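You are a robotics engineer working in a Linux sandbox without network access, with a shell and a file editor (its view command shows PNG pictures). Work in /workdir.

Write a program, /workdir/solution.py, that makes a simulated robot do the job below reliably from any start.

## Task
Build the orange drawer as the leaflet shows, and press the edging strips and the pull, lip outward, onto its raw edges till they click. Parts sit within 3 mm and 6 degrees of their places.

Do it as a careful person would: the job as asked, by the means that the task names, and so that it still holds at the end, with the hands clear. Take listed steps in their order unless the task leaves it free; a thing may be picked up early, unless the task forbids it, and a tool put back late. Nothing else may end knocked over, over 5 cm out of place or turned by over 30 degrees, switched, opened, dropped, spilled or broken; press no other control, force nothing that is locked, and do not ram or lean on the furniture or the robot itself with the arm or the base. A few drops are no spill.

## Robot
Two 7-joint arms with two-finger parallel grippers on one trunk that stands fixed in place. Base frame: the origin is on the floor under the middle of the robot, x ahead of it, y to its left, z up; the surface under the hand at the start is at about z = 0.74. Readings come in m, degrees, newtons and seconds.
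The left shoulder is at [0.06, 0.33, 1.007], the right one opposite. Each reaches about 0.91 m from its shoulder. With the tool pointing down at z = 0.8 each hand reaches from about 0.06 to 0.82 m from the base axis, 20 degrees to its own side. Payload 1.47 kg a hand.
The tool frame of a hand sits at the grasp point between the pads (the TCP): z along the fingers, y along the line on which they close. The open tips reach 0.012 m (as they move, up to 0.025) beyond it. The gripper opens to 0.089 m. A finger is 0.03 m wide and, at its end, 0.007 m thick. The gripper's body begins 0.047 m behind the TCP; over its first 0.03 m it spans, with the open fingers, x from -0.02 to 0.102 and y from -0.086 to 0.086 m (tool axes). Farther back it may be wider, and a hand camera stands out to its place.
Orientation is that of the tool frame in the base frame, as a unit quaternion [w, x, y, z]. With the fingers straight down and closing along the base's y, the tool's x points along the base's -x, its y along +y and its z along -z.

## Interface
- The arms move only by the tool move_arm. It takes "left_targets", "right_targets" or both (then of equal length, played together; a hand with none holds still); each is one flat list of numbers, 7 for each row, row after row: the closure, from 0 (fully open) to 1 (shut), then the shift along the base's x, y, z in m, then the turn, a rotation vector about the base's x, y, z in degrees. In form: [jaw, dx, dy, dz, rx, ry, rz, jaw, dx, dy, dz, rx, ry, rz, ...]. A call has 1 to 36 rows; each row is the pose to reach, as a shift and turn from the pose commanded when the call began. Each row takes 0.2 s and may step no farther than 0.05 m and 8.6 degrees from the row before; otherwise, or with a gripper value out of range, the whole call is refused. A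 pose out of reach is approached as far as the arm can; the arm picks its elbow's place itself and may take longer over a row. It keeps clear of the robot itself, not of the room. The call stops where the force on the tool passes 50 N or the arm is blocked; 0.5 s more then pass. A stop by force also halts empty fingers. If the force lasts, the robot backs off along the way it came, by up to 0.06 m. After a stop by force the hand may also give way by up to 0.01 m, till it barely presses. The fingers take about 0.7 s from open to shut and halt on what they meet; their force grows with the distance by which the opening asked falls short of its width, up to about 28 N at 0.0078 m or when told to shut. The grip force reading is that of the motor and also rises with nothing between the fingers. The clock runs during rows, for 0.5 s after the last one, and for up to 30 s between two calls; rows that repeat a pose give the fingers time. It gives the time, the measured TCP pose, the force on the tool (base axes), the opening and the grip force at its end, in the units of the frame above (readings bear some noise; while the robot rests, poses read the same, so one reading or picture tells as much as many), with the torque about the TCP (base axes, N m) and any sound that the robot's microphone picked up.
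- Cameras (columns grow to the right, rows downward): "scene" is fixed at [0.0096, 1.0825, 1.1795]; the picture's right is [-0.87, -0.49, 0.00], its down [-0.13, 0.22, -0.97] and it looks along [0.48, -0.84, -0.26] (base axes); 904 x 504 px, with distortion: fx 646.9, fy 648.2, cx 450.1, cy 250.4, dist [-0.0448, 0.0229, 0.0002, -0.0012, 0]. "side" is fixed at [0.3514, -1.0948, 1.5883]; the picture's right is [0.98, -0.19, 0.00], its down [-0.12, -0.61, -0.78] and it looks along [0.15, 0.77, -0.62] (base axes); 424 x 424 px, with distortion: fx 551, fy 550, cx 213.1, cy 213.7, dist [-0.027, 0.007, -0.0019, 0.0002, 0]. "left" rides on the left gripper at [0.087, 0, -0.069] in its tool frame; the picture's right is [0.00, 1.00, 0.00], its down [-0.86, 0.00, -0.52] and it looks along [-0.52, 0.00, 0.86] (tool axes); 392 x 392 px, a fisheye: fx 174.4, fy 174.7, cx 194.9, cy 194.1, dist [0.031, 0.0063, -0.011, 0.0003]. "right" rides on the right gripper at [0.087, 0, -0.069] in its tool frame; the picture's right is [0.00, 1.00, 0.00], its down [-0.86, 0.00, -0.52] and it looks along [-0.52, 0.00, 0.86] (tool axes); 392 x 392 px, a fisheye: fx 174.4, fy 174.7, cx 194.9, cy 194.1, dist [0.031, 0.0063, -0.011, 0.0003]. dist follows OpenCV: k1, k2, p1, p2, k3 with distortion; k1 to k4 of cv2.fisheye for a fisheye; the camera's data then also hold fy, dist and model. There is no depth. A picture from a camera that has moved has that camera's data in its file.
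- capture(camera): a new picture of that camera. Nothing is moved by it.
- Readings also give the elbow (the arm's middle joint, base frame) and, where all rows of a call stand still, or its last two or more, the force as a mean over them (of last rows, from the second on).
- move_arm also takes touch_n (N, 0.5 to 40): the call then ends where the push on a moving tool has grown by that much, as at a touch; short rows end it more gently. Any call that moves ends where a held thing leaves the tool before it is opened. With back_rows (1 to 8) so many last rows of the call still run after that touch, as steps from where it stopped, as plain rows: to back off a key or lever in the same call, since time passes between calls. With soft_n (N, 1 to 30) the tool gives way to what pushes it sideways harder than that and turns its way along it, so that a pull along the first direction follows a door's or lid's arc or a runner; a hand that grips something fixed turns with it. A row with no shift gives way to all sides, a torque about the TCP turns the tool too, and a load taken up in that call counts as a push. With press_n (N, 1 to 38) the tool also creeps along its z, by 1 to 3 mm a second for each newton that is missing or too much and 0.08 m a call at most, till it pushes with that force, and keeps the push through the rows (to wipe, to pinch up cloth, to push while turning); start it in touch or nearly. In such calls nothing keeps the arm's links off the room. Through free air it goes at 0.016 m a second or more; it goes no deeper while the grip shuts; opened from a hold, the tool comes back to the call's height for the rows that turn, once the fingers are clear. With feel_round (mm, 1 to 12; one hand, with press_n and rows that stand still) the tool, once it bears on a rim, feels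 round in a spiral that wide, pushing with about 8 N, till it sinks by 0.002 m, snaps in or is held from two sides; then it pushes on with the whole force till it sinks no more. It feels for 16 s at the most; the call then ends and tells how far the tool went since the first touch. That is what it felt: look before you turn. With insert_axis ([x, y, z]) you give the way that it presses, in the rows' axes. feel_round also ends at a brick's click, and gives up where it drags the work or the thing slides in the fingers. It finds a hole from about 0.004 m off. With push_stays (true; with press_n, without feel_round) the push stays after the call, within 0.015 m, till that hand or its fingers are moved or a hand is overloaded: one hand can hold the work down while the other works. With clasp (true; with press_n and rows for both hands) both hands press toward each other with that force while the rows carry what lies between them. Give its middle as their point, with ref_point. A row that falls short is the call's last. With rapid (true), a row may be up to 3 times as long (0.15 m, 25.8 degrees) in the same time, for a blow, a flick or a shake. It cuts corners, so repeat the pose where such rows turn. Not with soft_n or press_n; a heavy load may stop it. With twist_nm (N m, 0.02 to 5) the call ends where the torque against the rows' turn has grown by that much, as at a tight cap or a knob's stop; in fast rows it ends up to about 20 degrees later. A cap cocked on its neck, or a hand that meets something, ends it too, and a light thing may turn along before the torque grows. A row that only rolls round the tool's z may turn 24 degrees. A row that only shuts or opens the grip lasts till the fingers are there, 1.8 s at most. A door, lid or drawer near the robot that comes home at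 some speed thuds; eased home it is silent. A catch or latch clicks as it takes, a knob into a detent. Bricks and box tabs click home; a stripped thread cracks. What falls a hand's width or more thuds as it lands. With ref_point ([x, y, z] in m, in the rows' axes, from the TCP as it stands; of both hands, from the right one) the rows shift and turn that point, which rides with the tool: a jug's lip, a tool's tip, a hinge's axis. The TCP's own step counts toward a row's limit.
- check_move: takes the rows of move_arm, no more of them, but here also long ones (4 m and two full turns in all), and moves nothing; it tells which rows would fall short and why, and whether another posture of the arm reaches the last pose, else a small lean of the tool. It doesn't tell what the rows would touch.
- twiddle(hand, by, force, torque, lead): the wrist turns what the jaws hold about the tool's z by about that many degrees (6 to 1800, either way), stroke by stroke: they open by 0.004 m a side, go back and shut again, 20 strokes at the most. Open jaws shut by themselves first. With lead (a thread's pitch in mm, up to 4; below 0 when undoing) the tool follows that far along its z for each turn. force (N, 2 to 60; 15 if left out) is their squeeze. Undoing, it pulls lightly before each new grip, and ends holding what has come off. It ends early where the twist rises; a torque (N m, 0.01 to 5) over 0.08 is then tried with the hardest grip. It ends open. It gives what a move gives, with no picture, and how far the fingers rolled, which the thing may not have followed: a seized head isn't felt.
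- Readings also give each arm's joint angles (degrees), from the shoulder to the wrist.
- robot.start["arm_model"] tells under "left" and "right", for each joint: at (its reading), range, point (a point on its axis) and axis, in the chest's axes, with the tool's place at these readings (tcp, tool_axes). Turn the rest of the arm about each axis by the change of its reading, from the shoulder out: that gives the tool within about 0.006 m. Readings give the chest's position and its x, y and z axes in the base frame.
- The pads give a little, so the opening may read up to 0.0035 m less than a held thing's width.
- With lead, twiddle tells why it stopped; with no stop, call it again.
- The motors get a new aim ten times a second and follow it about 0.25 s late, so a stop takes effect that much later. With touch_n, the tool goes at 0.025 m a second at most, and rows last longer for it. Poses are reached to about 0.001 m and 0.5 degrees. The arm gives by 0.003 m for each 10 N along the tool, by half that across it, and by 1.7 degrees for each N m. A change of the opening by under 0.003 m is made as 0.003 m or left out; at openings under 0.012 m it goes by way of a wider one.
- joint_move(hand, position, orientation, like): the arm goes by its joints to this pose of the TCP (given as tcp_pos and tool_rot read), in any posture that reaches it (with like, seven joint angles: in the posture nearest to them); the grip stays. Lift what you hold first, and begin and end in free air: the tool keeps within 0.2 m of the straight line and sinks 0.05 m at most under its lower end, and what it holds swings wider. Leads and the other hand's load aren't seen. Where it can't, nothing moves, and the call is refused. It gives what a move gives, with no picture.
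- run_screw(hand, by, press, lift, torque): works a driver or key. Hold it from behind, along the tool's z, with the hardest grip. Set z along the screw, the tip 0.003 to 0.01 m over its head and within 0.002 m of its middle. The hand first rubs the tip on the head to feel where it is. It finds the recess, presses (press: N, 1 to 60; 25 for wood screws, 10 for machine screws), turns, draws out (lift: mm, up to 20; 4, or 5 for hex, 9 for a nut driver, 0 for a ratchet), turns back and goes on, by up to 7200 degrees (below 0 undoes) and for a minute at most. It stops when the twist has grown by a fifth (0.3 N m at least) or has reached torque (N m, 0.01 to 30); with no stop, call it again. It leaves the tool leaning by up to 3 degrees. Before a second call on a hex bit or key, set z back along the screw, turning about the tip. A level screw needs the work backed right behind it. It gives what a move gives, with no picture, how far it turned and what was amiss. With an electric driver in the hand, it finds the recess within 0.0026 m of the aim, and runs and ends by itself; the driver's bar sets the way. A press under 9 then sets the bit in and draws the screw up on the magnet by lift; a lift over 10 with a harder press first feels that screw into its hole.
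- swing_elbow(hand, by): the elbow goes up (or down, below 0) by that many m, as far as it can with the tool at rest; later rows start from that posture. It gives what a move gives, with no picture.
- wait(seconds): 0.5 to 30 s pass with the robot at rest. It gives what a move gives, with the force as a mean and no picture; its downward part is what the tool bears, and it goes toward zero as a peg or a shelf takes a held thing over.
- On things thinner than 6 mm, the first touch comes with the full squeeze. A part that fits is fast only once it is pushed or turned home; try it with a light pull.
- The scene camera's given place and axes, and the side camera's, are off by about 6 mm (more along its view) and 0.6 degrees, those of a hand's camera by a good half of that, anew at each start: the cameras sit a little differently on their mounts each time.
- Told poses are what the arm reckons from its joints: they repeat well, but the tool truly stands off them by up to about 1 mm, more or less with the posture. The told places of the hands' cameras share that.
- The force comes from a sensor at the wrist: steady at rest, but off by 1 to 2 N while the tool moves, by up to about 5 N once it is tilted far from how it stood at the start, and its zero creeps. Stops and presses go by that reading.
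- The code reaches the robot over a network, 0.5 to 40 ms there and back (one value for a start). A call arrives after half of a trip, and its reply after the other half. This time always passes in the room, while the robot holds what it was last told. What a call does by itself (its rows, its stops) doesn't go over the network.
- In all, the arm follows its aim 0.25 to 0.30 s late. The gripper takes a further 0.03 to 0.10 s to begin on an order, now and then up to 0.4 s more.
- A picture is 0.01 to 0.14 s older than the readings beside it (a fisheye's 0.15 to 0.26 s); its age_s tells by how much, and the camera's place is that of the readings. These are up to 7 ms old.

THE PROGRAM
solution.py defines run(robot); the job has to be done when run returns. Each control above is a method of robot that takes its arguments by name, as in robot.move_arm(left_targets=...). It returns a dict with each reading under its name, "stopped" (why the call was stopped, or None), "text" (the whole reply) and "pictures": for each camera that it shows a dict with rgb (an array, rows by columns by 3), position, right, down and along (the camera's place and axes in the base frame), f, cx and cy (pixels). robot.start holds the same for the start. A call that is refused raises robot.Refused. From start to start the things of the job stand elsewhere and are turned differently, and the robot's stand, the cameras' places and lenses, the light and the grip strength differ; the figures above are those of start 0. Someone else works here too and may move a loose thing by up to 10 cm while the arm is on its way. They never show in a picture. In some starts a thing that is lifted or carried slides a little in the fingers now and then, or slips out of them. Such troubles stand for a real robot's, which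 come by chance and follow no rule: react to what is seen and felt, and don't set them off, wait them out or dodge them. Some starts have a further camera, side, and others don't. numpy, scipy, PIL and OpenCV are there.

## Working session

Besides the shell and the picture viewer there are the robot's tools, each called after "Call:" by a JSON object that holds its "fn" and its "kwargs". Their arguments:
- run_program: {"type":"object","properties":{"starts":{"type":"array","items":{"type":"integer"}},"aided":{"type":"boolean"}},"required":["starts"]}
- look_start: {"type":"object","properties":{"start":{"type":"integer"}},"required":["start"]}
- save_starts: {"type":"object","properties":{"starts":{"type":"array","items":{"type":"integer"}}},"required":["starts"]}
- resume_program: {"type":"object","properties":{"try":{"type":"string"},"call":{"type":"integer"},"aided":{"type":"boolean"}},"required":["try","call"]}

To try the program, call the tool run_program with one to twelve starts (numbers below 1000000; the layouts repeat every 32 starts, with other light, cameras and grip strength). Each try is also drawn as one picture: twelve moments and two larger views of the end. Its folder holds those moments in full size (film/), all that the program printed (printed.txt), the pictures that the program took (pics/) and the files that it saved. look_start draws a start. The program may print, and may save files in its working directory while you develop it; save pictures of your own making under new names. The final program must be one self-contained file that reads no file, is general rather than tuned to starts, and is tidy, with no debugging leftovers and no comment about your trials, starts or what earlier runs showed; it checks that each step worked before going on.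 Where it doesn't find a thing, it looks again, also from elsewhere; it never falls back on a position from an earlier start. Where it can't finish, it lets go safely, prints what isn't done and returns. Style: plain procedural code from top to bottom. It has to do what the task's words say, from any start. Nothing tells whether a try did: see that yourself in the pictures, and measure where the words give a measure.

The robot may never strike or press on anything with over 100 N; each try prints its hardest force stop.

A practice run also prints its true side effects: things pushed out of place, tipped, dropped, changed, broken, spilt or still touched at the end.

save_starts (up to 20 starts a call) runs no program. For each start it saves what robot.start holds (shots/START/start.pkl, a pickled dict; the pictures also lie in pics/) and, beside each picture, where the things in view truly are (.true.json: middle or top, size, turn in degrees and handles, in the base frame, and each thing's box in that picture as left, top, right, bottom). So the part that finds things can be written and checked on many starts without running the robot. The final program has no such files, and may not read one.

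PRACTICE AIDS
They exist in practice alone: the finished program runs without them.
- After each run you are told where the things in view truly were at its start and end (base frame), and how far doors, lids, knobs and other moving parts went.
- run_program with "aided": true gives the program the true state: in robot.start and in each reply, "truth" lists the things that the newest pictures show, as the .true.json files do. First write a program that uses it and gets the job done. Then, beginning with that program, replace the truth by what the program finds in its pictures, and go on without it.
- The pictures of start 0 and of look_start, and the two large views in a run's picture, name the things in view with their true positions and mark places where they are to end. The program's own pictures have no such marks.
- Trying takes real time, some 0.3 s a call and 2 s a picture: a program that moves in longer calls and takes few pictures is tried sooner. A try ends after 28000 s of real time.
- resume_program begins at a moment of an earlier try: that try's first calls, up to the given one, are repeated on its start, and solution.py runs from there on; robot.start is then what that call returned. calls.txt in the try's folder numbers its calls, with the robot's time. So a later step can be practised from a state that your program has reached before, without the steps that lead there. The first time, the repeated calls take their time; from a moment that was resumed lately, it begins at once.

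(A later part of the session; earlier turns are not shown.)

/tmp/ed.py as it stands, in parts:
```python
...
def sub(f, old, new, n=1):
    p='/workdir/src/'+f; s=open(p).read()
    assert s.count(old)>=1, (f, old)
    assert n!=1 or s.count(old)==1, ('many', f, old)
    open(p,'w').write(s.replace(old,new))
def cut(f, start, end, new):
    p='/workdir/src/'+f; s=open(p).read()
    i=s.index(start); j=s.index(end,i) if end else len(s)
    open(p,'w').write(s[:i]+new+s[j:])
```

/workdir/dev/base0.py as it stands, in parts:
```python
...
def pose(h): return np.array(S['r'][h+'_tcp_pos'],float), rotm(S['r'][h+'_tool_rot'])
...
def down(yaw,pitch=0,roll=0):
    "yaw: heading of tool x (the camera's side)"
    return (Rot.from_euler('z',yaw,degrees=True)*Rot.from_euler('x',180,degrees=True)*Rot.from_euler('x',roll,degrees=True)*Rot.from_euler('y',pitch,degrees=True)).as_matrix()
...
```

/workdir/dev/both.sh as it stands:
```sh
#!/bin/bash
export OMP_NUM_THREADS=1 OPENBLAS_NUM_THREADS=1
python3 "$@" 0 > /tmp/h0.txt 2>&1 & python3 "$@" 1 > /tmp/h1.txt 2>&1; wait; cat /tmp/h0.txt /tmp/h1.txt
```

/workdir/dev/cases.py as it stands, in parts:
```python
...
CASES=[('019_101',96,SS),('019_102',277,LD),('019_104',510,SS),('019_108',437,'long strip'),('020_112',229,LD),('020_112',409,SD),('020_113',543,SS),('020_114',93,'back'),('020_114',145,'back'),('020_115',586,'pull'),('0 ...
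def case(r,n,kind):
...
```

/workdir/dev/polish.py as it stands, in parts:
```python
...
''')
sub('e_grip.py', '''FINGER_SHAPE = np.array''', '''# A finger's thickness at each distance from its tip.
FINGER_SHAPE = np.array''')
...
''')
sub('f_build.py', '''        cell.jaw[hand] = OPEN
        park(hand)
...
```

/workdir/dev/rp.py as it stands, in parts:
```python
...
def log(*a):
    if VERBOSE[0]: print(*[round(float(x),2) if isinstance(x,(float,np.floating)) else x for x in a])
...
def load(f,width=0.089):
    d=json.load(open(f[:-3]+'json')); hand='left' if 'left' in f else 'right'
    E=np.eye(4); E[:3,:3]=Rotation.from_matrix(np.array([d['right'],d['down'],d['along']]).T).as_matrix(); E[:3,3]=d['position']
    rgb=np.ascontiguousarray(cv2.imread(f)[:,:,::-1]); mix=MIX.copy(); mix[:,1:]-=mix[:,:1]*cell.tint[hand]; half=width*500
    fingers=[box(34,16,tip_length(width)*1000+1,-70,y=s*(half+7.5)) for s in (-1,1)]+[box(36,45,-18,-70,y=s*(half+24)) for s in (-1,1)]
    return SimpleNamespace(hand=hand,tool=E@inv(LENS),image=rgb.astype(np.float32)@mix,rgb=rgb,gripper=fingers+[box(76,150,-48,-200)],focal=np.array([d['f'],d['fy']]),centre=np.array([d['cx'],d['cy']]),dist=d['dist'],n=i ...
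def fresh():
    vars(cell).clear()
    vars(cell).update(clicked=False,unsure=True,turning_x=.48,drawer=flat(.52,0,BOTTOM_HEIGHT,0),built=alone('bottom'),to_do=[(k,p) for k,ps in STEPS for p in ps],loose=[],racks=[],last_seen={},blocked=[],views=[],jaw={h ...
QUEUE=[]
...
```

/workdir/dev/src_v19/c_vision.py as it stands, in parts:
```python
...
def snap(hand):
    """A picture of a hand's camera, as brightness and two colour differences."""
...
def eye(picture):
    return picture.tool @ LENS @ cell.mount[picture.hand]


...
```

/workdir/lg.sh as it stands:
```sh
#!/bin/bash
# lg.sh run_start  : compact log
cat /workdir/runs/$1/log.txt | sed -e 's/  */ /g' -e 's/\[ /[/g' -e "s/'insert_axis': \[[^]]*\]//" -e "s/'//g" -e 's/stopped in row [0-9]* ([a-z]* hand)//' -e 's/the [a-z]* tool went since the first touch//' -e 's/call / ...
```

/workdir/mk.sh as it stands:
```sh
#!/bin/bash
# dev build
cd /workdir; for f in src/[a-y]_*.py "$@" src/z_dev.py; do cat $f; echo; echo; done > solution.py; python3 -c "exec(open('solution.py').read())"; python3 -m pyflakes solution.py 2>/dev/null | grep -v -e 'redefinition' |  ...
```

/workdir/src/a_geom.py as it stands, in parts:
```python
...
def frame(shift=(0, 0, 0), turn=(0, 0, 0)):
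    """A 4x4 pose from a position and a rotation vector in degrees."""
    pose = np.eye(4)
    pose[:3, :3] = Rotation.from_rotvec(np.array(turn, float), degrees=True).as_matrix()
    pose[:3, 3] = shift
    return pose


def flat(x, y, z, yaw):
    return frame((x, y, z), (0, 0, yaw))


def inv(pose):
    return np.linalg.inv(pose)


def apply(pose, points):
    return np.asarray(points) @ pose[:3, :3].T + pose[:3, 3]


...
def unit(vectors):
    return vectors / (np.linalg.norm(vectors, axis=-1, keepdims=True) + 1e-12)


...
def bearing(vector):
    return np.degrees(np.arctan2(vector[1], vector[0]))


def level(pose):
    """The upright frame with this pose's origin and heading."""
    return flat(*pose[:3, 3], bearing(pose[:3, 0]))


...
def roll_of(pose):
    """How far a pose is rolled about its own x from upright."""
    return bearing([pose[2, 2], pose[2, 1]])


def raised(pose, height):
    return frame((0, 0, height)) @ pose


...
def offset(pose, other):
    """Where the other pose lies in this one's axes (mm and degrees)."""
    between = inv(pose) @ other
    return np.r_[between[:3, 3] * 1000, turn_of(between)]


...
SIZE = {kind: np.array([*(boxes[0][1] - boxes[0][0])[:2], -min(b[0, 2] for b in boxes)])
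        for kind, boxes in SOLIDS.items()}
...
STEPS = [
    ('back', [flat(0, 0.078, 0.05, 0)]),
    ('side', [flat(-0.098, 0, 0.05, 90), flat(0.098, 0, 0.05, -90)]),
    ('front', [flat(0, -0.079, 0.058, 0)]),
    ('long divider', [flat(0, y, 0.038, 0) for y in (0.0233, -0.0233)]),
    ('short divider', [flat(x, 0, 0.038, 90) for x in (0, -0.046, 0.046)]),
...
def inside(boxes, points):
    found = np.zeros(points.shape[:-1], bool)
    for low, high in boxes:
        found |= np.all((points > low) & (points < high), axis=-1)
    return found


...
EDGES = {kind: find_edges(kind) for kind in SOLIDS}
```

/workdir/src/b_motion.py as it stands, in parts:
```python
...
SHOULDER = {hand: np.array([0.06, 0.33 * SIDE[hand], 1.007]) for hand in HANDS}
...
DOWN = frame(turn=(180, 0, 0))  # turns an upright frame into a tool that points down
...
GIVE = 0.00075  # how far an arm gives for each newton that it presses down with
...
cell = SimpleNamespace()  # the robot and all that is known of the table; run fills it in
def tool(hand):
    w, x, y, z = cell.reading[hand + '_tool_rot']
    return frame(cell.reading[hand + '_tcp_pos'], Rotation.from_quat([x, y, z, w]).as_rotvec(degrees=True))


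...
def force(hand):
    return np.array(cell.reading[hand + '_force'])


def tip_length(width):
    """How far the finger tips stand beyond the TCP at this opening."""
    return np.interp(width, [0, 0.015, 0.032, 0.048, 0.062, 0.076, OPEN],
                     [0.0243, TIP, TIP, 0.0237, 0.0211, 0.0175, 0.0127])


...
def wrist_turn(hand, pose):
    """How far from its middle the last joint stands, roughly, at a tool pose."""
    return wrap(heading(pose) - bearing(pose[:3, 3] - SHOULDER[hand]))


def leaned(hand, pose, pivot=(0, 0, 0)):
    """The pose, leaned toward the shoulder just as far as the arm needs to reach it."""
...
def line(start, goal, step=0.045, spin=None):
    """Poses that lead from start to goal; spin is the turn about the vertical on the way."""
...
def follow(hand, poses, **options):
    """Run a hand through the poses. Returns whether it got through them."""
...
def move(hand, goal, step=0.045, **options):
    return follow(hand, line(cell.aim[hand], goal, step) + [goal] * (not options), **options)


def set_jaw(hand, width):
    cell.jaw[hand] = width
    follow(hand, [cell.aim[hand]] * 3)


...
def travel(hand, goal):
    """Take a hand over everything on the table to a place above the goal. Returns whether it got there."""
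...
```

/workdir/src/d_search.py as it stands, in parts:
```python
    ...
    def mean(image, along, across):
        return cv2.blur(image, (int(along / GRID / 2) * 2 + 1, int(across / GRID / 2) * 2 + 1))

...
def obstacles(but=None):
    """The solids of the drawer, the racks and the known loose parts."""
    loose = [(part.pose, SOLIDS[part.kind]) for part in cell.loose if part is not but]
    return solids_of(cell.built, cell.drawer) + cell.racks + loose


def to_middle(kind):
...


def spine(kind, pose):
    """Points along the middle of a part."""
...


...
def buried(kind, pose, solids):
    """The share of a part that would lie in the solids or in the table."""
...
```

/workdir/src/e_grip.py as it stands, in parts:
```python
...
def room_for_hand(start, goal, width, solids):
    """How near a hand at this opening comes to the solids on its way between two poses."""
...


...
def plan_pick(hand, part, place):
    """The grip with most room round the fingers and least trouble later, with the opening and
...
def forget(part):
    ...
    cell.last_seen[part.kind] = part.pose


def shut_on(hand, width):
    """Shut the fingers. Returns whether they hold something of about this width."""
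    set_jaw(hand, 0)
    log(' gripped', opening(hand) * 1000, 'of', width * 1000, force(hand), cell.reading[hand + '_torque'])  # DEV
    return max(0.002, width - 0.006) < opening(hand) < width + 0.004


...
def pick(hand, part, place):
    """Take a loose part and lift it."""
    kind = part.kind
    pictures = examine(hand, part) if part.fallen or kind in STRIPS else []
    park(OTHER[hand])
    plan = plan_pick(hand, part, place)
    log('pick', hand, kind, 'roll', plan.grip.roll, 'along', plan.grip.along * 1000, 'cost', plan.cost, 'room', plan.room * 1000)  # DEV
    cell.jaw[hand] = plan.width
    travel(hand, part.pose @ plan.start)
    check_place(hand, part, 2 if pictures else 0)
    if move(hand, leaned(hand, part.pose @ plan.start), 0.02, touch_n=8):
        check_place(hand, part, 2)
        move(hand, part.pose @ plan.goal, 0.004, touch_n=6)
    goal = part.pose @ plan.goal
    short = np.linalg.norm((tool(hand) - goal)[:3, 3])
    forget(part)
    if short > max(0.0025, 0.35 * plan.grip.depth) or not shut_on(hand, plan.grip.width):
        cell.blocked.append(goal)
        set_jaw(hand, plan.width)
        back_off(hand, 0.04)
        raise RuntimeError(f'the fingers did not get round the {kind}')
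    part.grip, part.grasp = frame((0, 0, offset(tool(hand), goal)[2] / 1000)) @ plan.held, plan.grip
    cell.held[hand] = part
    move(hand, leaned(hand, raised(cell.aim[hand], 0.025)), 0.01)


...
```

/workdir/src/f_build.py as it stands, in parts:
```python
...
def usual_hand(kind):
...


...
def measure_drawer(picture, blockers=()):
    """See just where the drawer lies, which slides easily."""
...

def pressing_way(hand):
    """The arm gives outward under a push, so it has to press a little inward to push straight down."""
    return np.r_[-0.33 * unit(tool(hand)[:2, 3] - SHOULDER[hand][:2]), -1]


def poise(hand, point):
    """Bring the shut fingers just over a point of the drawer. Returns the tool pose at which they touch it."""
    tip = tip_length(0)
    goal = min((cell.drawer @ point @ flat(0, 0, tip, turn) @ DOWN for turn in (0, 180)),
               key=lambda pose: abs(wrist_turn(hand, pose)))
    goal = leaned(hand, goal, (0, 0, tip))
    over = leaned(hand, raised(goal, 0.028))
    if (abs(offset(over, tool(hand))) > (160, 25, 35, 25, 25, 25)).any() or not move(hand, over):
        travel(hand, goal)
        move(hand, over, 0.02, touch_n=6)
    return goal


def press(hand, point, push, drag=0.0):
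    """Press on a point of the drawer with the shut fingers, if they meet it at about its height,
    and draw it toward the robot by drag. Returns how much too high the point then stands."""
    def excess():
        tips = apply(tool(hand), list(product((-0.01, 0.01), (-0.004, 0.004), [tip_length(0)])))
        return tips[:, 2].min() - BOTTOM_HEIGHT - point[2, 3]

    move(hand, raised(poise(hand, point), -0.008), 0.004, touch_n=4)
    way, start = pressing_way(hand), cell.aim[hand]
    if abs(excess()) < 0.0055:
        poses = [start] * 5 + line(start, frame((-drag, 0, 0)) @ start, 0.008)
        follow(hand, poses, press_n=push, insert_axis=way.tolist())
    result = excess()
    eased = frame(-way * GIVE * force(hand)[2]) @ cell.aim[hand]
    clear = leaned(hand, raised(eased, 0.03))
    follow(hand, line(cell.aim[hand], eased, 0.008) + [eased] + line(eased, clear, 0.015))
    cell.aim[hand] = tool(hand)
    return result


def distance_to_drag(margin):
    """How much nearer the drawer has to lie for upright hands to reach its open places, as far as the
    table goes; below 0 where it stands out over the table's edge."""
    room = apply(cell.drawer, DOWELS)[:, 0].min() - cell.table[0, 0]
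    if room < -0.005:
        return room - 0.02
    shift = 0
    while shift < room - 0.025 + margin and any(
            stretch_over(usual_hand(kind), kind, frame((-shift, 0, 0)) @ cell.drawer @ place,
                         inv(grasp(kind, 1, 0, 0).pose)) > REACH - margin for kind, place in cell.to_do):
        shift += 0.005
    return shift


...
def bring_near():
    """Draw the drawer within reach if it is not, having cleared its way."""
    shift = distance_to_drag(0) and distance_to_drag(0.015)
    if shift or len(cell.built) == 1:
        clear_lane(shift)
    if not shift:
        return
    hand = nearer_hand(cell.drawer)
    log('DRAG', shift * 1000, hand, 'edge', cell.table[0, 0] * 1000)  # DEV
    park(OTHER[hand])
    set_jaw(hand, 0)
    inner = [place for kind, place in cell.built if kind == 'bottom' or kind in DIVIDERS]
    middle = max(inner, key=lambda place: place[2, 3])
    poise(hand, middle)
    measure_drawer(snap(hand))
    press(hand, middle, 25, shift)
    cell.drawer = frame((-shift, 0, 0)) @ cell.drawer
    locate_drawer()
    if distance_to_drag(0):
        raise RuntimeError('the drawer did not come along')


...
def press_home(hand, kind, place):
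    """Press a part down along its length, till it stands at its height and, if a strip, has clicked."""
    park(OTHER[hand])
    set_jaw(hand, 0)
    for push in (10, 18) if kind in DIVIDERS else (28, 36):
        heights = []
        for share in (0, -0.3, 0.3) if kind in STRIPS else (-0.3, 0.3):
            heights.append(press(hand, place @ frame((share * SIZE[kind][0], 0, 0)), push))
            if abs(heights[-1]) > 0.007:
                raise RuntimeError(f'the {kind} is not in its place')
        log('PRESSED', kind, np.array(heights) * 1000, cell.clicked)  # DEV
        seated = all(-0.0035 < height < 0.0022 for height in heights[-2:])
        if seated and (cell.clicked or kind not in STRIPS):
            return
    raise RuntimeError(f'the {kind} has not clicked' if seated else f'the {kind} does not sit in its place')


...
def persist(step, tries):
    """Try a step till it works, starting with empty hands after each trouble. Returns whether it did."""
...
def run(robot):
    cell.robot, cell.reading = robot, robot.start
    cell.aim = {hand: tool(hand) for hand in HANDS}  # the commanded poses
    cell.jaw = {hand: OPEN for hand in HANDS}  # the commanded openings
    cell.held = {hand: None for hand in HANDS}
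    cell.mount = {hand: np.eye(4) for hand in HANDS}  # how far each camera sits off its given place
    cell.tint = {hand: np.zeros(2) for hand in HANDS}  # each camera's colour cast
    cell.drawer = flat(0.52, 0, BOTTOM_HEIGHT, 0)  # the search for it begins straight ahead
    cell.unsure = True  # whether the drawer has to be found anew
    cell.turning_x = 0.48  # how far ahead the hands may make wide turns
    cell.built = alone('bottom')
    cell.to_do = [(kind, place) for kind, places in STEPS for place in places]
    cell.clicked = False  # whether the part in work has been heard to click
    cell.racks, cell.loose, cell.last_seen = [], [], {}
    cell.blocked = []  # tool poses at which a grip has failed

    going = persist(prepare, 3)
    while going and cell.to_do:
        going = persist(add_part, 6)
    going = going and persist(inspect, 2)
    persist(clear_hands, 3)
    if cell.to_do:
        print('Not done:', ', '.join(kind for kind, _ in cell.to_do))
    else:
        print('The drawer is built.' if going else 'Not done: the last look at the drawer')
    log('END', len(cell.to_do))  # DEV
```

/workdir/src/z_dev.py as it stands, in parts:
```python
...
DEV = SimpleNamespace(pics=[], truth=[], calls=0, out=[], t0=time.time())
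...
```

View /workdir/v/a.png

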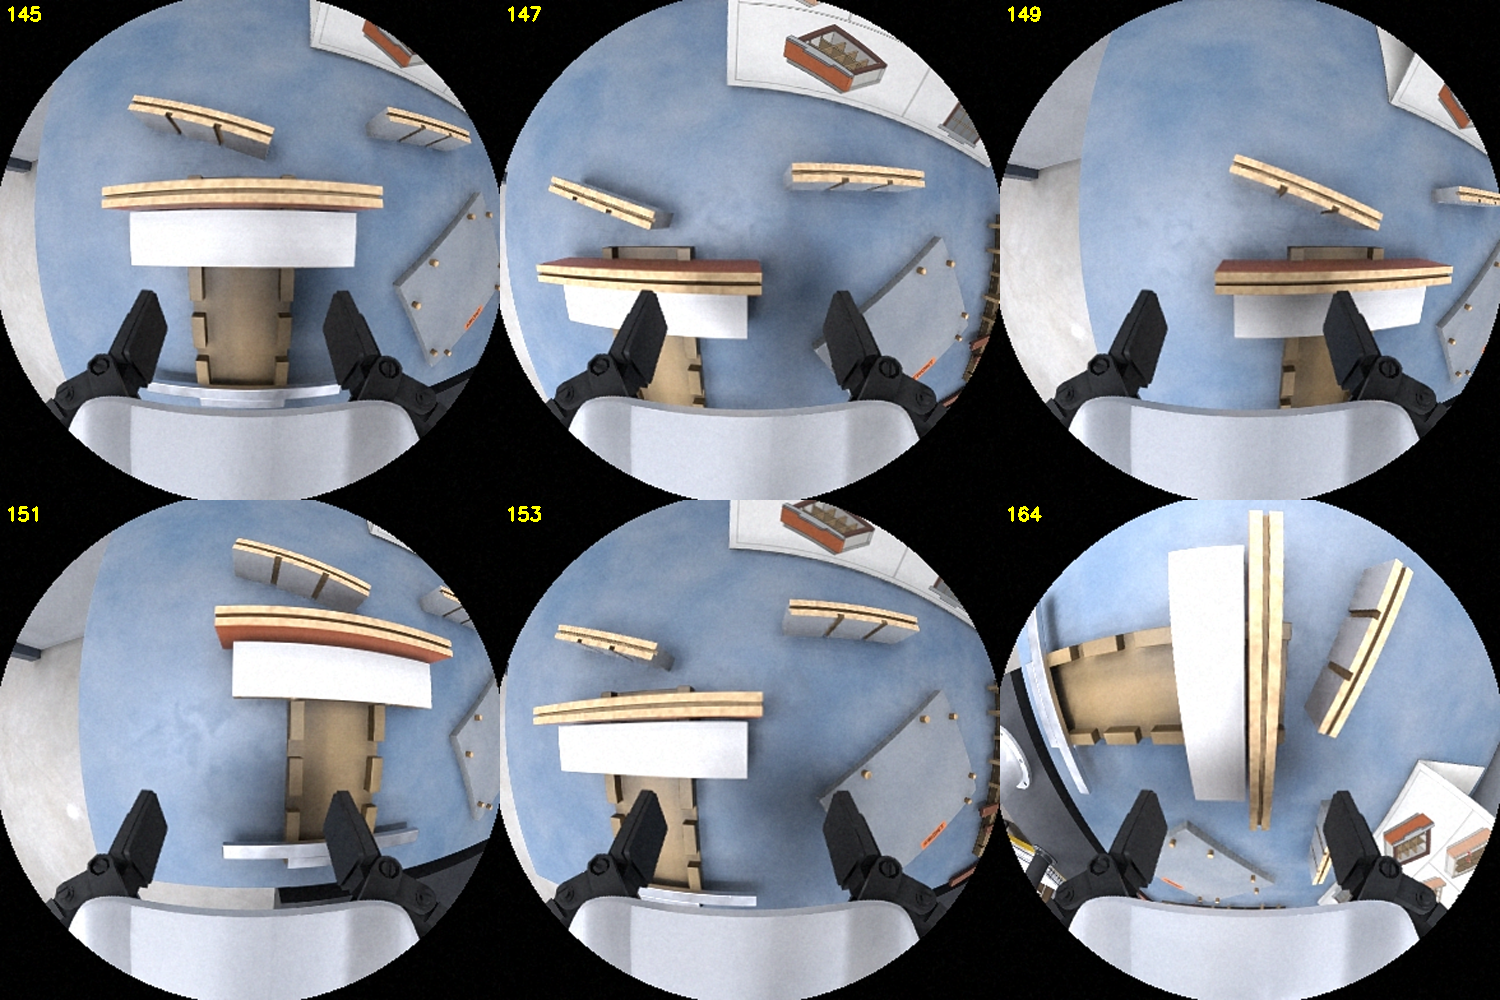

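```bash
cd /workdir/dev && cat > e9.py <<'EOF'
from ed import *
sub('e_grip.py', '''def shut_on(hand, width):''', '''def plan_slide(hand, part, place):
    """The spot on a part's top by which, and the shift with which, the shut fingers can draw it
    to where it is easiest to grip. None if it is hemmed in on all sides."""
    kind, others, plans = part.kind, obstacles(), []
    middle = level(part.pose @ to_middle(kind))
    rim, spots = apply(inv(middle) @ part.pose, EDGES[kind][0]), []
    for along, aside in product(np.array([0, -0.15, 0.15, -0.35, 0.35]) * SIZE[kind][0], (0, -0.005, 0.005)):
        section = rim[abs(rim[:, 0] - along) < 0.01]
        crest = section[section[:, 2] > section[:, 2].max() - 0.003].mean(0)
        spots.append((20 * abs(along) + 200 * abs(aside), middle @ frame(crest + (0, aside, 0))))
    for way, distance in product(range(0, 360, 30), (0.03, 0.06)):
        shift = frame((middle @ flat(0, 0, 0, way))[:3, 0] * distance)
        moved = SimpleNamespace(kind=kind, pose=shift @ part.pose)
        overlaps = [buried(kind, pose, others) for pose in [part.pose] + line(part.pose, moved.pose, 0.004)]
        if max(overlaps) > overlaps[0] + 0.01 or not inside([cell.table], spine(kind, moved.pose)[5:-5, :2]).all():
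            continue
        later = plan_pick(hand, moved, place).cost + 30 * distance
        later += 8 * sum(np.linalg.norm((shift - tried)[:3, 3]) < 0.035 for tried in cell.slides)
        for cost, spot in spots:
            first, last = (finger_on(hand, pose) for pose in (spot, shift @ spot))
            if all(room_for_hand(first, end, 0, others) > 0.001 for end in (last, raised(first, 0.08))):
                plans.append(SimpleNamespace(cost=cost + later, spot=spot, shift=shift))
    return min(plans, key=lambda plan: plan.cost, default=None)


def make_room(hand, part, place):
    """Draw a part out of a tight place, if there is a way. It then has to be found anew."""
    forget(part)
    plan = plan_slide(hand, part, place)
    log('slide', plan and (plan.cost, plan.spot[:3, 3] * 1000, plan.shift[:3, 3] * 1000))  # DEV
    if plan:
        set_jaw(hand, 0)
        press(hand, plan.spot, 6, plan.shift)
        cell.slides.append(plan.shift)
        raise RuntimeError(f'the {part.kind} had to be drawn out of a tight place')


def shut_on(hand, width):''')
sub('e_grip.py', '''    cell.jaw[hand] = plan.width
    travel(hand, part.pose @ plan.start)
''', '''    if pictures and len(cell.blocked) - len(cell.slides) >= (2 if plan.room > 0.0005 else 0):
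        make_room(hand, part, place)
    cell.jaw[hand] = plan.width
    travel(hand, part.pose @ plan.start)
''')
sub('e_grip.py', '''    cell.held[hand] = part
    move(hand, leaned(hand, raised(cell.aim[hand], 0.025)), 0.01)''', '''    cell.held[hand], cell.blocked, cell.slides = part, [], []
    move(hand, leaned(hand, raised(cell.aim[hand], 0.025)), 0.01)''')
s = open('/workdir/src/f_build.py').read()
cut('f_build.py', 'def pressing_way(hand):', 'def distance_to_drag', '')
open('/workdir/src/b_motion.py', 'a').write('''

def pressing_way(hand):
    """The arm gives outward under a push, so it has to press a little inward to push straight down."""
    return np.r_[-0.33 * unit(tool(hand)[:2, 3] - SHOULDER[hand][:2]), -1]


def finger_on(hand, spot):
    """The tool pose at which the shut fingers touch a spot, given as an upright frame."""
    poses = [spot @ flat(0, 0, tip_length(0), turn) @ DOWN for turn in (0, 180)]
    return leaned(hand, min(poses, key=lambda pose: abs(wrist_turn(hand, pose))), (0, 0, tip_length(0)))


def poise(hand, goal):
    """Bring the hand just over a tool pose, by the straight way if it is near."""
    over = leaned(hand, raised(goal, 0.028))
    if (abs(offset(over, tool(hand))) > (160, 25, 35, 25, 25, 25)).any() or not move(hand, over):
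        travel(hand, goal)
        move(hand, over, 0.02, touch_n=6)


def press(hand, spot, push, drag=np.eye(4)):
    """Press on a spot with the shut fingers, if they meet it at about its height, and draw it
    along by drag. Returns how much too high the spot then stands."""
    def excess():
        tips = apply(tool(hand), list(product((-0.01, 0.01), (-0.004, 0.004), [tip_length(0)])))
        return tips[:, 2].min() - spot[2, 3]

    poise(hand, finger_on(hand, spot))
    move(hand, raised(finger_on(hand, spot), -0.008), 0.004, touch_n=4)
    way, start = pressing_way(hand), cell.aim[hand]
    if abs(excess()) < 0.0055:
        follow(hand, [start] * 5 + line(start, drag @ start, 0.008), press_n=push, insert_axis=way.tolist())
    result = excess()
    eased = frame(-way * GIVE * force(hand)[2]) @ cell.aim[hand]
    clear = leaned(hand, raised(eased, 0.03))
    follow(hand, line(cell.aim[hand], eased, 0.008) + [eased] + line(eased, clear, 0.015))
    cell.aim[hand] = tool(hand)
    return result
''')
sub('f_build.py', '''    poise(hand, middle)
    measure_drawer(snap(hand))
    press(hand, middle, 25, shift)
''', '''    poise(hand, finger_on(hand, cell.drawer @ middle))
    measure_drawer(snap(hand))
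    press(hand, cell.drawer @ middle, 25, frame((-shift, 0, 0)))
''')
sub('f_build.py', "press(hand, place @ frame((share", "press(hand, cell.drawer @ place @ frame((share")
sub('f_build.py', '''    cell.blocked = []  # tool poses at which a grip has failed
''', '''    cell.blocked, cell.slides = [], []  # the grips that failed and the slides that were made since the last pick
''')
sub('f_build.py', 'persist(add_part, 6)', 'persist(add_part, 9)')
EOF
cp -r ../src src_v20a; python3 e9.py && cat > k10.py <<'EOF'
exec(open('cases.py').read())
rows=[]
for r,n,kind in CASES[int(sys.argv[-1])::2]:
    Q,last=case(r,n,kind); C=pickle.load(open(f'cache/{r}_{n}.pkl','rb')); p=C[0]; cell.slides=[]
    hand=usual_hand(kind); place=dict(STEPS)[kind][0]; t=time.time()
    pl=plan_pick(hand,p,place); t1=time.time(); sl=plan_slide(hand,p,place)
    print(r,n,kind,'conv %.2f'%p.conviction,(p.pose@to_middle(kind))[:3,3]*1000,'roll %.0f yaw %.0f'%(roll_of(p.pose),bearing(p.pose[:3,0])),'| room %.1f cost %.1f roll %.0f al %.0f d %.0f w %.0f'%(pl.room*1000,pl.cost,pl.grip.roll,pl.grip.along*1000,pl.grip.depth*1000,pl.width*1000),'|',sl and ('%.1f'%sl.cost,sl.spot[:3,3]*1000,sl.shift[:2,3]*1000),'%.0f+%.0fs'%(t1-t,time.time()-t1),flush=True)
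EOF
sed -i 's/blocked=\[\],/blocked=[],slides=[],/' rp.py; ./both.sh k10.py | sed 's/array//g; s/  */ /g'
```

```text
019_101 96 short strip conv 1.24 [464.68 -66.45 749.24] roll -44 yaw 56 | room 23.7 cost -1.1 roll 44 al -54 d 18 w 33 | ('-0.2', ([465.81, -67.19, 758.91]), ([-13.35, 26.87])) 1+21s
019_104 510 short strip conv 1.16 [ 454.29 -368.3 747.56] roll 92 yaw -63 | room 70.9 cost -0.4 roll -90 al 54 d 17 w 31 | ('0.2', ([ 452.2 , -369.23, 755.18]), ([-29.96, 1.63])) 0+7s
020_112 229 long divider conv 1.22 [502.47 -17.63 819.29] roll -146 yaw -8 | room 8.0 cost -0.3 roll 180 al -75 d 11 w 23 | ('0.6', ([501.81, -25.81, 836.69]), ([29.74, -3.96])) 1+15s
020_113 543 short strip conv 0.89 [427.09 30.36 806.98] roll -1 yaw 111 | room 6.7 cost -1.1 roll 0 al -18 d 6 w 31 | ('0.6', ([426.95, 30.31, 812.98]), ([-55.83, -21.99])) 1+7s
020_114 145 back conv 1.31 [441.93 413.51 769.09] roll 91 yaw 90 | room 0.0 cost 22.5 roll -90 al 75 d 18 w 66 | ('-1.3', ([442.13, 413.49, 777.09]), ([-30. , 0.16])) 1+16s
020_116 560 short strip conv 1.27 [385.6 47.79 747. ] roll 41 yaw -85 | room 4.5 cost 1.0 roll 41 al -54 d 11 w 25 | None 1+13s
020_117 556 short strip conv 1.23 [618.75 -65.27 814.79] roll -2 yaw 9 | room 9.4 cost -1.4 roll 0 al -18 d 6 w 31 | ('-0.5', ([618.7 , -65.12, 820.79]), ([ 4.71, -29.63])) 1+5s
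020_119 458 short strip conv 1.19 [635.32 14.57 747.99] roll -177 yaw -85 | room 7.7 cost -1.9 roll -180 al -54 d 17 w 31 | ('-1.0', ([634.84, 14.5 , 756.97]), ([ 27.15, -12.76])) 1+16s
020_121 547 pull conv 1.05 [375.98 328.23 748.2 ] roll -90 yaw 83 | room 5.2 cost -0.3 roll -90 al 46 d 11 w 31 | ('-0.7', ([374.97, 328.42, 769.4 ]), ([29.78, -3.59])) 1+19s
019_102 277 long divider conv 1.16 [ 649.28 -265.95 765.22] roll -0 yaw -90 | room 10.7 cost -2.2 roll 0 al 0 d 18 w 22 | ('-1.4', ([ 649.31, -265.88, 784.22]), ([-0.13, 30. ])) 1+17s
019_108 437 long strip conv 1.13 [639.93 70.17 813.17] roll -42 yaw 91 | room 5.2 cost -0.3 roll 42 al -75 d 11 w 33 | ('-0.1', ([641.62, 70.16, 822.78]), ([-0.41, 30. ])) 1+32s
020_112 409 short divider conv 1.25 [ 560.46 -216.35 764.9 ] roll -0 yaw 90 | room 18.9 cost -2.3 roll 0 al 0 d 18 w 22 | ('-1.4', ([ 560.34, -216.36, 783.9 ]), ([-30. , -0.17])) 1+5s
020_114 93 back conv 0.84 [692.44 223.71 758.24] roll 78 yaw 83 | room 30.3 cost -2.2 roll -90 al 75 d 18 w 66 | ('-0.4', ([715.14, 221.13, 771.16]), ([-59.61, 6.8 ])) 1+1s
020_115 586 pull conv 1.00 [463.91 261.91 768.39] roll -37 yaw -85 | room 6.0 cost -1.0 roll 37 al 75 d 18 w 34 | ('-0.1', ([450.13, 260.49, 785.2 ]), ([-12.51, -27.27])) 1+35s
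020_117 479 short strip conv 1.15 [ 453.65 -213.42 764.27] roll -1 yaw -89 | room 5.6 cost -0.8 roll 0 al -18 d 6 w 23 | ('-0.3', ([ 453.7 , -213.47, 770.27]), ([14.57, 26.22])) 1+17s
020_118 273 long divider conv 1.11 [ 666.47 -215.11 779.65] roll -30 yaw 90 | room 9.7 cost -1.8 roll 0 al 0 d 18 w 23 | ('-0.9', ([ 657.53, -213.32, 796.43]), ([-0.01, 30. ])) 1+24s
020_119 561 short strip conv 1.21 [ 370.43 -110.36 748.68] roll -92 yaw 81 | room 30.5 cost -2.1 roll 90 al 54 d 17 w 31 | ('-1.2', ([ 368.16, -110.07, 756.3 ]), ([-23.37, 18.81])) 1+12s
```

```bash
cd /workdir/dev && python3 - <<'EOF'
from ed import *
sub('e_grip.py', '''    for along, aside in product(np.array([0, -0.15, 0.15, -0.35, 0.35]) * SIZE[kind][0], (0, -0.005, 0.005)):''', '''    for along, side in product(np.array([0, -0.15, 0.15, -0.35, 0.35]) * SIZE[kind][0], (0, -1, 1)):''')
sub('e_grip.py', '''(20 * abs(along) + 200 * abs(aside), middle @ frame(crest + (0, aside, 0)))''', '''(20 * abs(along) + abs(side), middle @ frame(crest + (0, 0.002 * side, 0), (-22 * side, 0, 0)))''')
EOF
sed 's/in CASES\[int(sys.argv\[-1\])::2\]/in [c for c in CASES if c[1] in (560,145)][int(sys.argv[-1])::2]/' k10.py > k11.py; ./both.sh k11.py | sed 's/array//g; s/  */ /g'; cd ..; sed -n 108,135p runs/020_start114/calls.txt | tr '\n' ';'; echo; sed -n 215,260p runs/020_start118/calls.txt | tr '\n' ';'; ./mk.sh
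```

```text
020_114 145 back conv 1.31 [441.93 413.51 769.09] roll 91 yaw 90 | room 0.0 cost 22.5 roll -90 al 75 d 18 w 66 | ('-1.3', ([442.13, 413.49, 777.09]), ([-30. , 0.16])) 1+16s
020_116 560 short strip conv 1.27 [385.6 47.79 747. ] roll 41 yaw -85 | room 4.5 cost 1.0 roll 41 al -54 d 11 w 25 | ('1.3', ([385.56, 47.76, 756.57]), ([-29.88, -2.69])) 1+13s
108 196.2 s move_arm;109 196.3 s capture;110 199.0 s move_arm;111 200.6 s move_arm;112 201.9 s move_arm;113 203.0 s move_arm;114 205.7 s move_arm;115 209.1 s move_arm;116 209.1 s capture;117 210.4 s move_arm;118 210.4 s capture;119 212.2 s move_arm;120 212.2 s capture;121 217.0 s move_arm;122 219.1 s move_arm;123 219.1 s capture;124 221.2 s move_arm;125 221.3 s capture;126 223.9 s move_arm;127 223.9 s capture;128 225.5 s move_arm;129 225.5 s capture;130 227.5 s move_arm;131 227.5 s capture;132 262.0 s move_arm;133 262.1 s capture;134 263.2 s move_arm;135 263.2 s capture;
215 394.2 s move_arm;216 395.9 s move_arm;217 398.1 s move_arm;218 399.6 s move_arm;219 401.9 s move_arm;220 403.6 s move_arm;221 405.6 s move_arm;222 408.7 s move_arm;223 412.9 s move_arm;224 412.9 s capture;225 415.4 s move_arm;226 415.5 s capture;227 417.6 s move_arm;228 419.0 s move_arm;229 420.3 s move_arm;230 421.9 s move_arm;231 425.2 s move_arm;232 425.2 s capture;233 426.6 s move_arm;234 426.6 s capture;235 428.1 s move_arm;236 428.1 s capture;237 432.3 s move_arm;238 432.3 s capture;239 434.4 s move_arm;240 434.4 s capture;241 437.4 s move_arm;242 437.4 s capture;243 439.6 s move_arm;244 439.6 s capture;245 441.3 s move_arm;246 441.3 s capture;247 459.8 s move_arm;248 459.8 s capture;249 462.2 s move_arm;250 462.2 s capture;251 464.7 s move_arm;252 464.8 s capture;253 466.9 s move_arm;254 466.9 s capture;255 469.7 s move_arm;256 469.7 s capture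;257 477.3 s move_arm;258 477.3 s capture;259 479.6 s move_arm;260 479.6 s capture;
```

Call:
{"fn": "resume_program", "kwargs": {"try": "020_start114", "call": 131}}

```text
start 114: the program ran to its end; ended at 1364 s after 625 calls; force stops 0; side effects: none; picture: runs/021_start114/film.png
truly, at the start (base frame, m): drawer bottom middle [0.384, 0.097, 0.753], turned -52.0 degrees; orange drawer front middle [0.48, 0.415, 0.775], turned -90.0 degrees; long drawer back middle [0.425, 0.415, 0.771], turned -90.0 degrees; slotted drawer side middle [0.571, 0.202, 0.765], turned 93.0 degrees; slotted drawer side middle [0.552, 0.454, 0.765], turned 71.0 degrees; long divider middle [0.499, -0.165, 0.765], turned -90.0 degrees; long divider middle [0.538, -0.165, 0.765], turned -90.0 degrees; short divider middle [0.382, -0.165, 0.765], turned -90.0 degrees; short divider middle [0.421, -0.151, 0.765], turned -90.0 degrees; short divider middle [0.46, -0.165, 0.765], turned -90.0 degrees; short edging strip middle [0.207, -0.127, 0.747], turned -83.0 degrees; short edging strip middle [0.304, -0.165, 0.761], turned -90.0 degrees; long edging strip middle [0.343, -0.165, 0.761], turned -90.0 degrees; edge pull strip middle [0.259, 0.415, 0.761], turned -90.0 degrees; leaflet middle [0.754, 0.112, 0.873], turned -96.0 degrees
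truly, at the end (base frame, m): drawer bottom middle [0.384, 0.097, 0.753], turned -52.0 degrees; orange drawer front middle [0.321, 0.049, 0.785], turned 128.0 degrees; long drawer back middle [0.445, 0.146, 0.781], turned -52.0 degrees; slotted drawer side middle [0.323, 0.175, 0.781], turned -142.0 degrees; slotted drawer side middle [0.444, 0.02, 0.781], turned 38.0 degrees; long divider middle [0.402, 0.112, 0.775], turned -52.0 degrees; long divider middle [0.365, 0.083, 0.775], turned -52.0 degrees; short divider middle [0.355, 0.134, 0.775], turned -142.0 degrees; short divider middle [0.384, 0.098, 0.775], turned -142.0 degrees; short divider middle [0.412, 0.061, 0.775], turned -142.0 degrees; short edging strip middle [0.444, 0.02, 0.808], turned -142.0 degrees; short edging strip middle [0.323, 0.175, 0.808], turned -142.0 degrees; long edging strip middle [0.445, 0.146, 0.808], turned -52.0 degrees; edge pull strip middle [0.316, 0.045, 0.816], turned -52.0 degrees
Trouble: the back had to be drawn out of a tight place
The drawer is built.
```

```bash
cd /workdir && ./lg.sh 021_start114 | cut -c1-230 | head -62; ./lg.sh 021_start114 | tail -2
```

```text
[7 p2] drawer [386.8 100.59 760.06 0.12 0.41 -52.43] [0.25 0.23 0.21 0.21 0.2 0.21 0.27 0.37 0.41 0.31 0.84 0.84]
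[19 p8] mount right [1.49 3.12 4.01 0.05 0.12 -0.01] [384.1 96.99 756. 0. 0. -52.58] 6
[32 p14] mount left [3.11 -0.22 1.84 -0. -0.14 0.04] [384.3 96.86 756. 0. 0. -52.61] 6
[57 p26] found front +44/87/81(480,415,804 r-1 m) -28/35/30 -20/27/13
[57 p26] found side +53/87/69(571,202,790 r0 m39) +53/88/79(553,454,790 r0 m36) -25/23/15 -23/49/46
[57 p26] found back -20/36/34 -19/38/15 -13/27/16
[57 p26] found long divider +59/86/84(538,-165,785 r-0 m) +57/85/80(499,-165,785 r-0 m) -23/0/0 -18/18/33
[57 p26] found short divider +80/86/86(382,-165,785 r-0 m) +72/86/83(460,-165,785 r-0 m) +62/82/68(422,-150,786 r-0 m) -28/38/51 -23/24/18
[57 p26] found long strip +43/80/80(343,-165,770 r-3 m25) -4/61/26 -4/56/29
[57 p26] found short strip +41/79/75(303,-166,768 r1 m18) +30/91/86(207,-126,756 r1 m9) -25/65/54 -10/52/36
[57 p26] found pull +17/79/85(266,416,768 r0 m5) -7/14/56 -5/44/6
[57 p26] rack divider rack [401.39 -165.06 760.09 0.05 -0.16 -179.99] [0.8 0.8 0.8 0.79 0.79 0.79]
[57 p26] rack wall rack [374.16 415.81 759.44 -0.03 0.03 -0.07] [0.64 0.64 0.64 0.64 0.63 0.63]
[83 p38] stray back 4 134/89/91(443,414,768 r-89 m1)
[94 p43] examined back 0.88 0.84 roll -89.18 margin 11
[94 p43] conviction 1.3
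[104 p48] examined back 0.89 0.71 roll -89.83 margin 11
[104 p48] pick left back roll -90 along 75.0 cost 22.54 room 0.0
[104 p48] slide (np.float64(-1.575857096844441), array([442.98, 413.78, 776.11]), array([-30. , 0.26, 0. ]))
[107 p48] left {touch_n: 6} [442.6 413.6 828.4] [0.5, 0.7, 0.1] [-0.11, 0.07, 0.0] 0.0 
[108 p48] left {touch_n: 4} [443.4 413.9 800.4] [0.1, 0.7, 0.6] [-0.12, 0.06, -0.01] 0.0 : TOUCH
[109 p48] left {press_n: 6, } [412.8 414.1 800.6] [1.5, 0.9, 2.3] [-0.12, 0.0, 0.02] 0.0 
[110 p48] TROUBLE the back had to be drawn out of a tight place
[117 p51] drawer [384.75 97.79 756.28 0.18 0.17 -52.49] [0.28 0.28 0.84 0.83 0.83 0.27 0.27 0.35 0.38 0.31 0.83 0.83]
[128 p56] stray back 1 133/90/87(416,414,768 r-91 m12)
[138 p61] examined back 0.93 0.89 roll 90.06 margin 21
[138 p61] conviction 1.37
[148 p66] examined back 0.92 0.88 roll 90.03 margin 35
[148 p66] pick left back roll -90 along -75.0 cost -2.2 room 5.07
[150 p67] checked 0.9 0.87 [0.05 -0.57 0.44 0.01 -0.02 -0.07]
[151 p67] left {touch_n: 8} [413.4 340. 811.5] [0.4, 0.7, 0.1] [-0.09, 0.07, 0.0] 66.0 
[152 p68] checked 0.87 0.71 [-0.42 -0.41 0.32 0. -0.1 -0.08]
[153 p68] left {touch_n: 6} [413.5 340. 781.4] [0.3, 0.6, 0.1] [-0.08, 0.07, 0.0] 66.0 
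[154 p68] gripped 50.0 of 50.0 [0.3 0.7 0.1] [-0.1, 0.04, -0.01]
[155 p68] hand over left back [-90. 0. -75. 25.] to 0 0
[159 p70] held 0.9 0.87 [-0.37 0.32 -1.18 0.17 -3.64 0.14]
[160 p70] right {touch_n: 4} [420. -47. 992.6] [1.0, -0.1, 0.8] [-0.04, 0.09, 0.1] 40.5 
[162 p72] held 0.89 0.87 [0.49 0.02 -0.34 0.01 -0.06 0.01]
[163 p72] right {touch_n: 4} [420.7 -18.3 964.3] [0.4, 0.1, 0.4] [-0.04, 0.03, 0.05] 40.5 
[164 p72] gripped 16.0 of 16.0 [0.3 -0.6 0.6] [0.02, 0.03, 0.23]
[169 p73] held 0.89 0.77 [-0.91 0.38 4.94 0. -0.02 0.02]
[169 p73] drawer 0.85 0.86 [1.07 -0.34 0.17 -0.04]
[170 p73] right {touch_n: 4} [446.2 144.9 833.1] [0.6, 0.1, 0.5] [-0.01, 0.09, 0.01] 16.0 
[171 p73] right {touch_n: 4} [446.2 144.7 826.6] [0.2, 0.2, 0.6] [-0.05, 0.03, 0.0] 16.0 
[172 p74] held 0.9 0.76 [-0.03 -0. 0.24 0. 0.22 0. ]
[172 p74] drawer 0.87 0.89 [-1.04 -0.66 0.37 -0.03]
[173 p74] right {touch_n: 2.5} [445.3 144.5 823.3] [0.3, 0.0, 0.4] [-0.01, 0.03, 0.01] 16.0 
[173 p74] stage 14.0 False [-0.68 0.15 0.28 -0.19]
[174 p74] right {touch_n: 2.5} [445.3 145.2 817.6] [0.8, -0.5, 0.0] [0.04, 0.05, 0.0] 16.0 : TOUCH
[174 p74] stage 0.0 False [-0.13 -0.27 8.58 -0.19]
[176 p74] right {touch_n: 2.5} [445.1 145.1 809.5] [0.7, -0.9, 0.5] [0.06, 0.09, 0.03] 16.0 
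[176 p74] stage 0.0 True [-0.08 -0.05 0.48 -0.09]
[177 p74] right {touch_n: 6} [445.2 145.1 809. ] [0.5, -0.1, 0.3] [-0.04, 0.08, 0.01] 16.0 : TOUCH
[177 p74] pushed -0.02 False
[181 p75] drawer 0.86 0.88 [0.06 -0.32 -0.59 -0.01]
[184 p75] right {touch_n: 4} [406.9 195.5 830.1] [0.1, -0.2, 0.9] [-0.01, 0.04, 0.01] 0.0 : TOUCH
[185 p75] right {press_n: 28, } [406.2 194.8 829.5] [2.7, -0.5, 28.6] [-0.2, -0.12, 0.05] 0.0 
[188 p75] right {touch_n: 4} [485.1 94.1 830.2] [0.1, -0.2, 0.9] [-0.04, 0.03, 0.01] 0.0 : TOUCH
[189 p75] right {press_n: 28, } [484.4 93.7 829.4] [1.9, -2.1, 28.7] [-0.02, 0.03, 0.01] 0.0 
[190 p75] PRESSED back [-0.89 -0.97] False
[191 p75] pick left side roll 0 along 0 cost -3.26 room 58.02
[193 p76] checked 0.9 0.91 [-0.37 -0.01 0.12 -0. -0.01 0. ]
[625 p160] END 0
[625 p160] real time 1862.38 cpu 403.15
```

View /workdir/runs/021_start114/film.png

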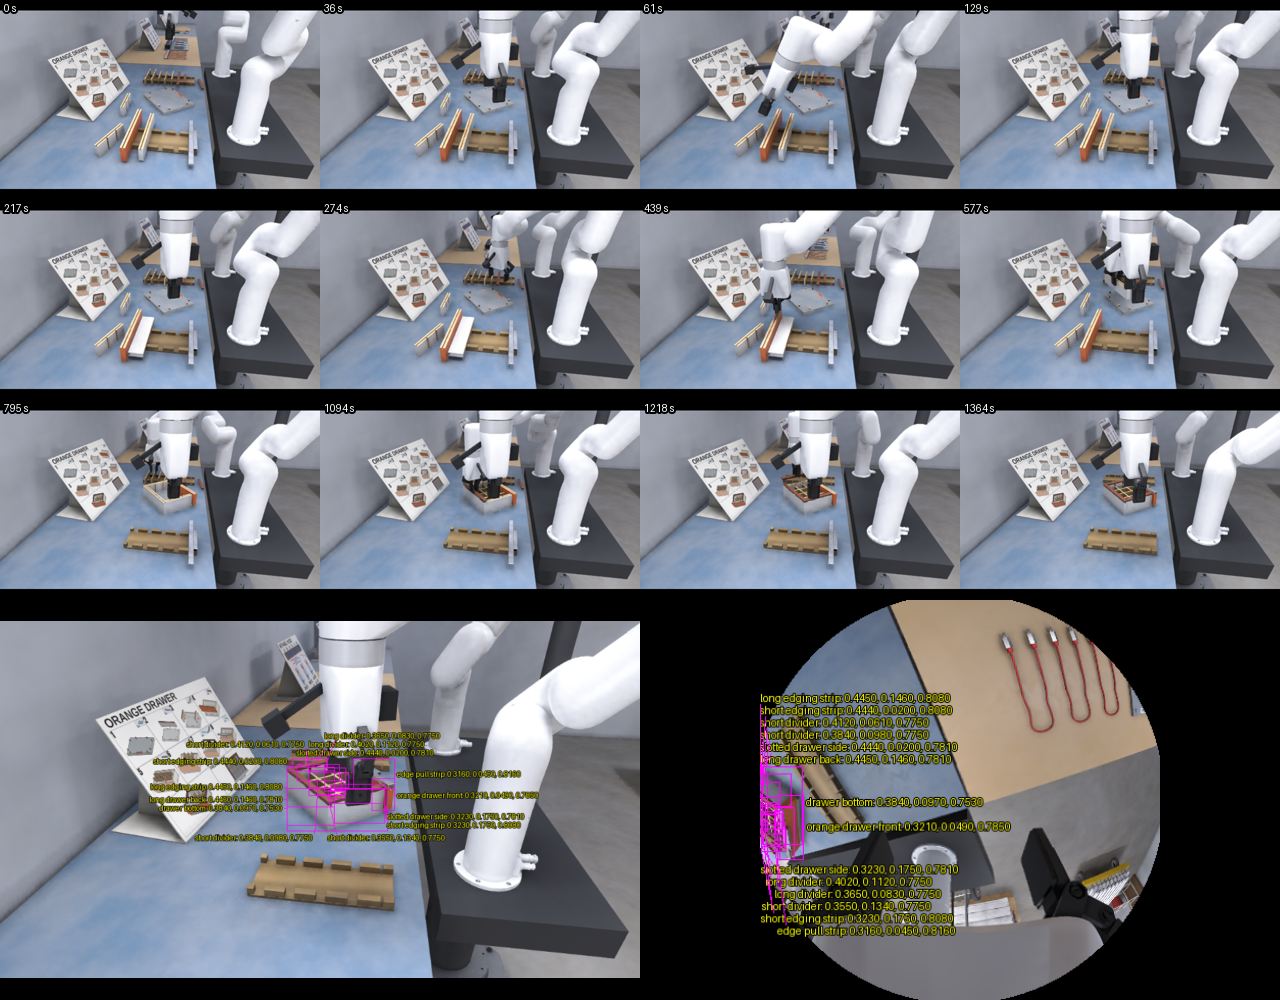

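```bash
cd /workdir/dev && cat > hook.py <<'EOF'
"hook.py RUN PIC KIND STEPS : dev build that begins with the known state of a recorded case"
exec(open('cases.py').read())
import base64,zlib
r,n,kind,steps=sys.argv[1],int(sys.argv[2]),sys.argv[3],int(sys.argv[4])
Q,last=case(r,n,kind); cell.last_seen[kind]=flat(*last,.8,0); cell.unsure=True
s={k:v for k,v in vars(cell).items() if k not in('views','jaw','held','aim')}
print([k for k,_ in cell.built],[p.kind for p in cell.loose])
os.system('/workdir/mk.sh')
open('/workdir/solution.py','a').write('''
def prepare():
    import base64, zlib
    vars(cell).update(pickle.loads(zlib.decompress(base64.b64decode(%r))))
    DEV.n = len(cell.built)
whole_add = add_part
def add_part():
    whole_add()
    if len(cell.built) >= DEV.n + %d: cell.to_do = []
def inspect(): pass
'''%(base64.b64encode(zlib.compress(pickle.dumps(s))),steps))
EOF
python3 hook.py 020_118 273 'long divider' 2
```

```text
['bottom', 'back', 'side', 'side', 'front'] ['long divider', 'short divider', 'short divider', 'short strip', 'short strip', 'pull']
```

Call:
{"fn": "resume_program", "kwargs": {"try": "020_start118", "call": 242}}

```text
start 118: the program ran to its end; ended at 1404 s after 394 calls; force stops 0; side effects: none; picture: runs/022_start118/film.png
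truly, at the start (base frame, m): drawer bottom middle [0.627, 0.108, 0.753], turned -79.0 degrees; orange drawer front middle [0.804, 0.221, 0.769], turned -89.0 degrees; long drawer back middle [0.676, 0.46, 0.769], turned 95.0 degrees; slotted drawer side middle [0.663, 0.279, 0.765], turned 15.0 degrees; slotted drawer side middle [0.515, 0.365, 0.771], turned -90.0 degrees; long divider middle [0.699, -0.215, 0.765], turned -90.0 degrees; long divider middle [0.738, -0.215, 0.765], turned -90.0 degrees; short divider middle [0.582, -0.215, 0.765], turned -90.0 degrees; short divider middle [0.621, -0.215, 0.765], turned -90.0 degrees; short divider middle [0.66, -0.215, 0.765], turned -90.0 degrees; short edging strip middle [0.465, -0.215, 0.761], turned -90.0 degrees; short edging strip middle [0.504, -0.215, 0.761], turned -90.0 degrees; long edging strip middle [0.447, -0.008, 0.747], turned 72.0 degrees; edge pull strip middle [0.459, 0.365, 0.761], turned -90.0 degrees
truly, at the end (base frame, m): drawer bottom middle [0.506, 0.107, 0.753], turned -78.0 degrees; orange drawer front middle [0.429, 0.091, 0.785], turned -78.0 degrees; long drawer back middle [0.583, 0.123, 0.781], turned -78.0 degrees; slotted drawer side middle [0.487, 0.203, 0.781], turned -168.0 degrees; slotted drawer side middle [0.526, 0.011, 0.781], turned 12.0 degrees; long divider middle [0.698, -0.235, 0.763], turned -90.0 degrees; long divider middle [0.738, -0.215, 0.765], turned -90.0 degrees; short divider middle [0.582, -0.215, 0.765], turned -90.0 degrees; short divider middle [0.621, -0.215, 0.765], turned -90.0 degrees; short divider middle [0.659, -0.213, 0.765], turned -90.0 degrees; short edging strip middle [0.465, -0.215, 0.761], turned -90.0 degrees; short edging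 strip middle [0.504, -0.215, 0.761], turned -90.0 degrees; long edging strip middle [0.52, -0.34, 0.747], turned 0.0 degrees; edge pull strip middle [0.459, 0.365, 0.761], turned -90.0 degrees
Trouble: the fingers did not get round the long divider
Trouble: the fingers did not get round the long divider
Trouble: the long divider had to be drawn out of a tight place
Trouble: the fingers did not get round the long divider
Trouble: the long divider had to be drawn out of a tight place
Trouble: the fingers did not get round the long divider
Trouble: the long divider had to be drawn out of a tight place
Trouble: the fingers did not get round the long divider
Trouble: the long divider had to be drawn out of a tight place
Not done: long divider, long divider, short divider, short divider, short divider, long strip, short strip, short strip, pull
```

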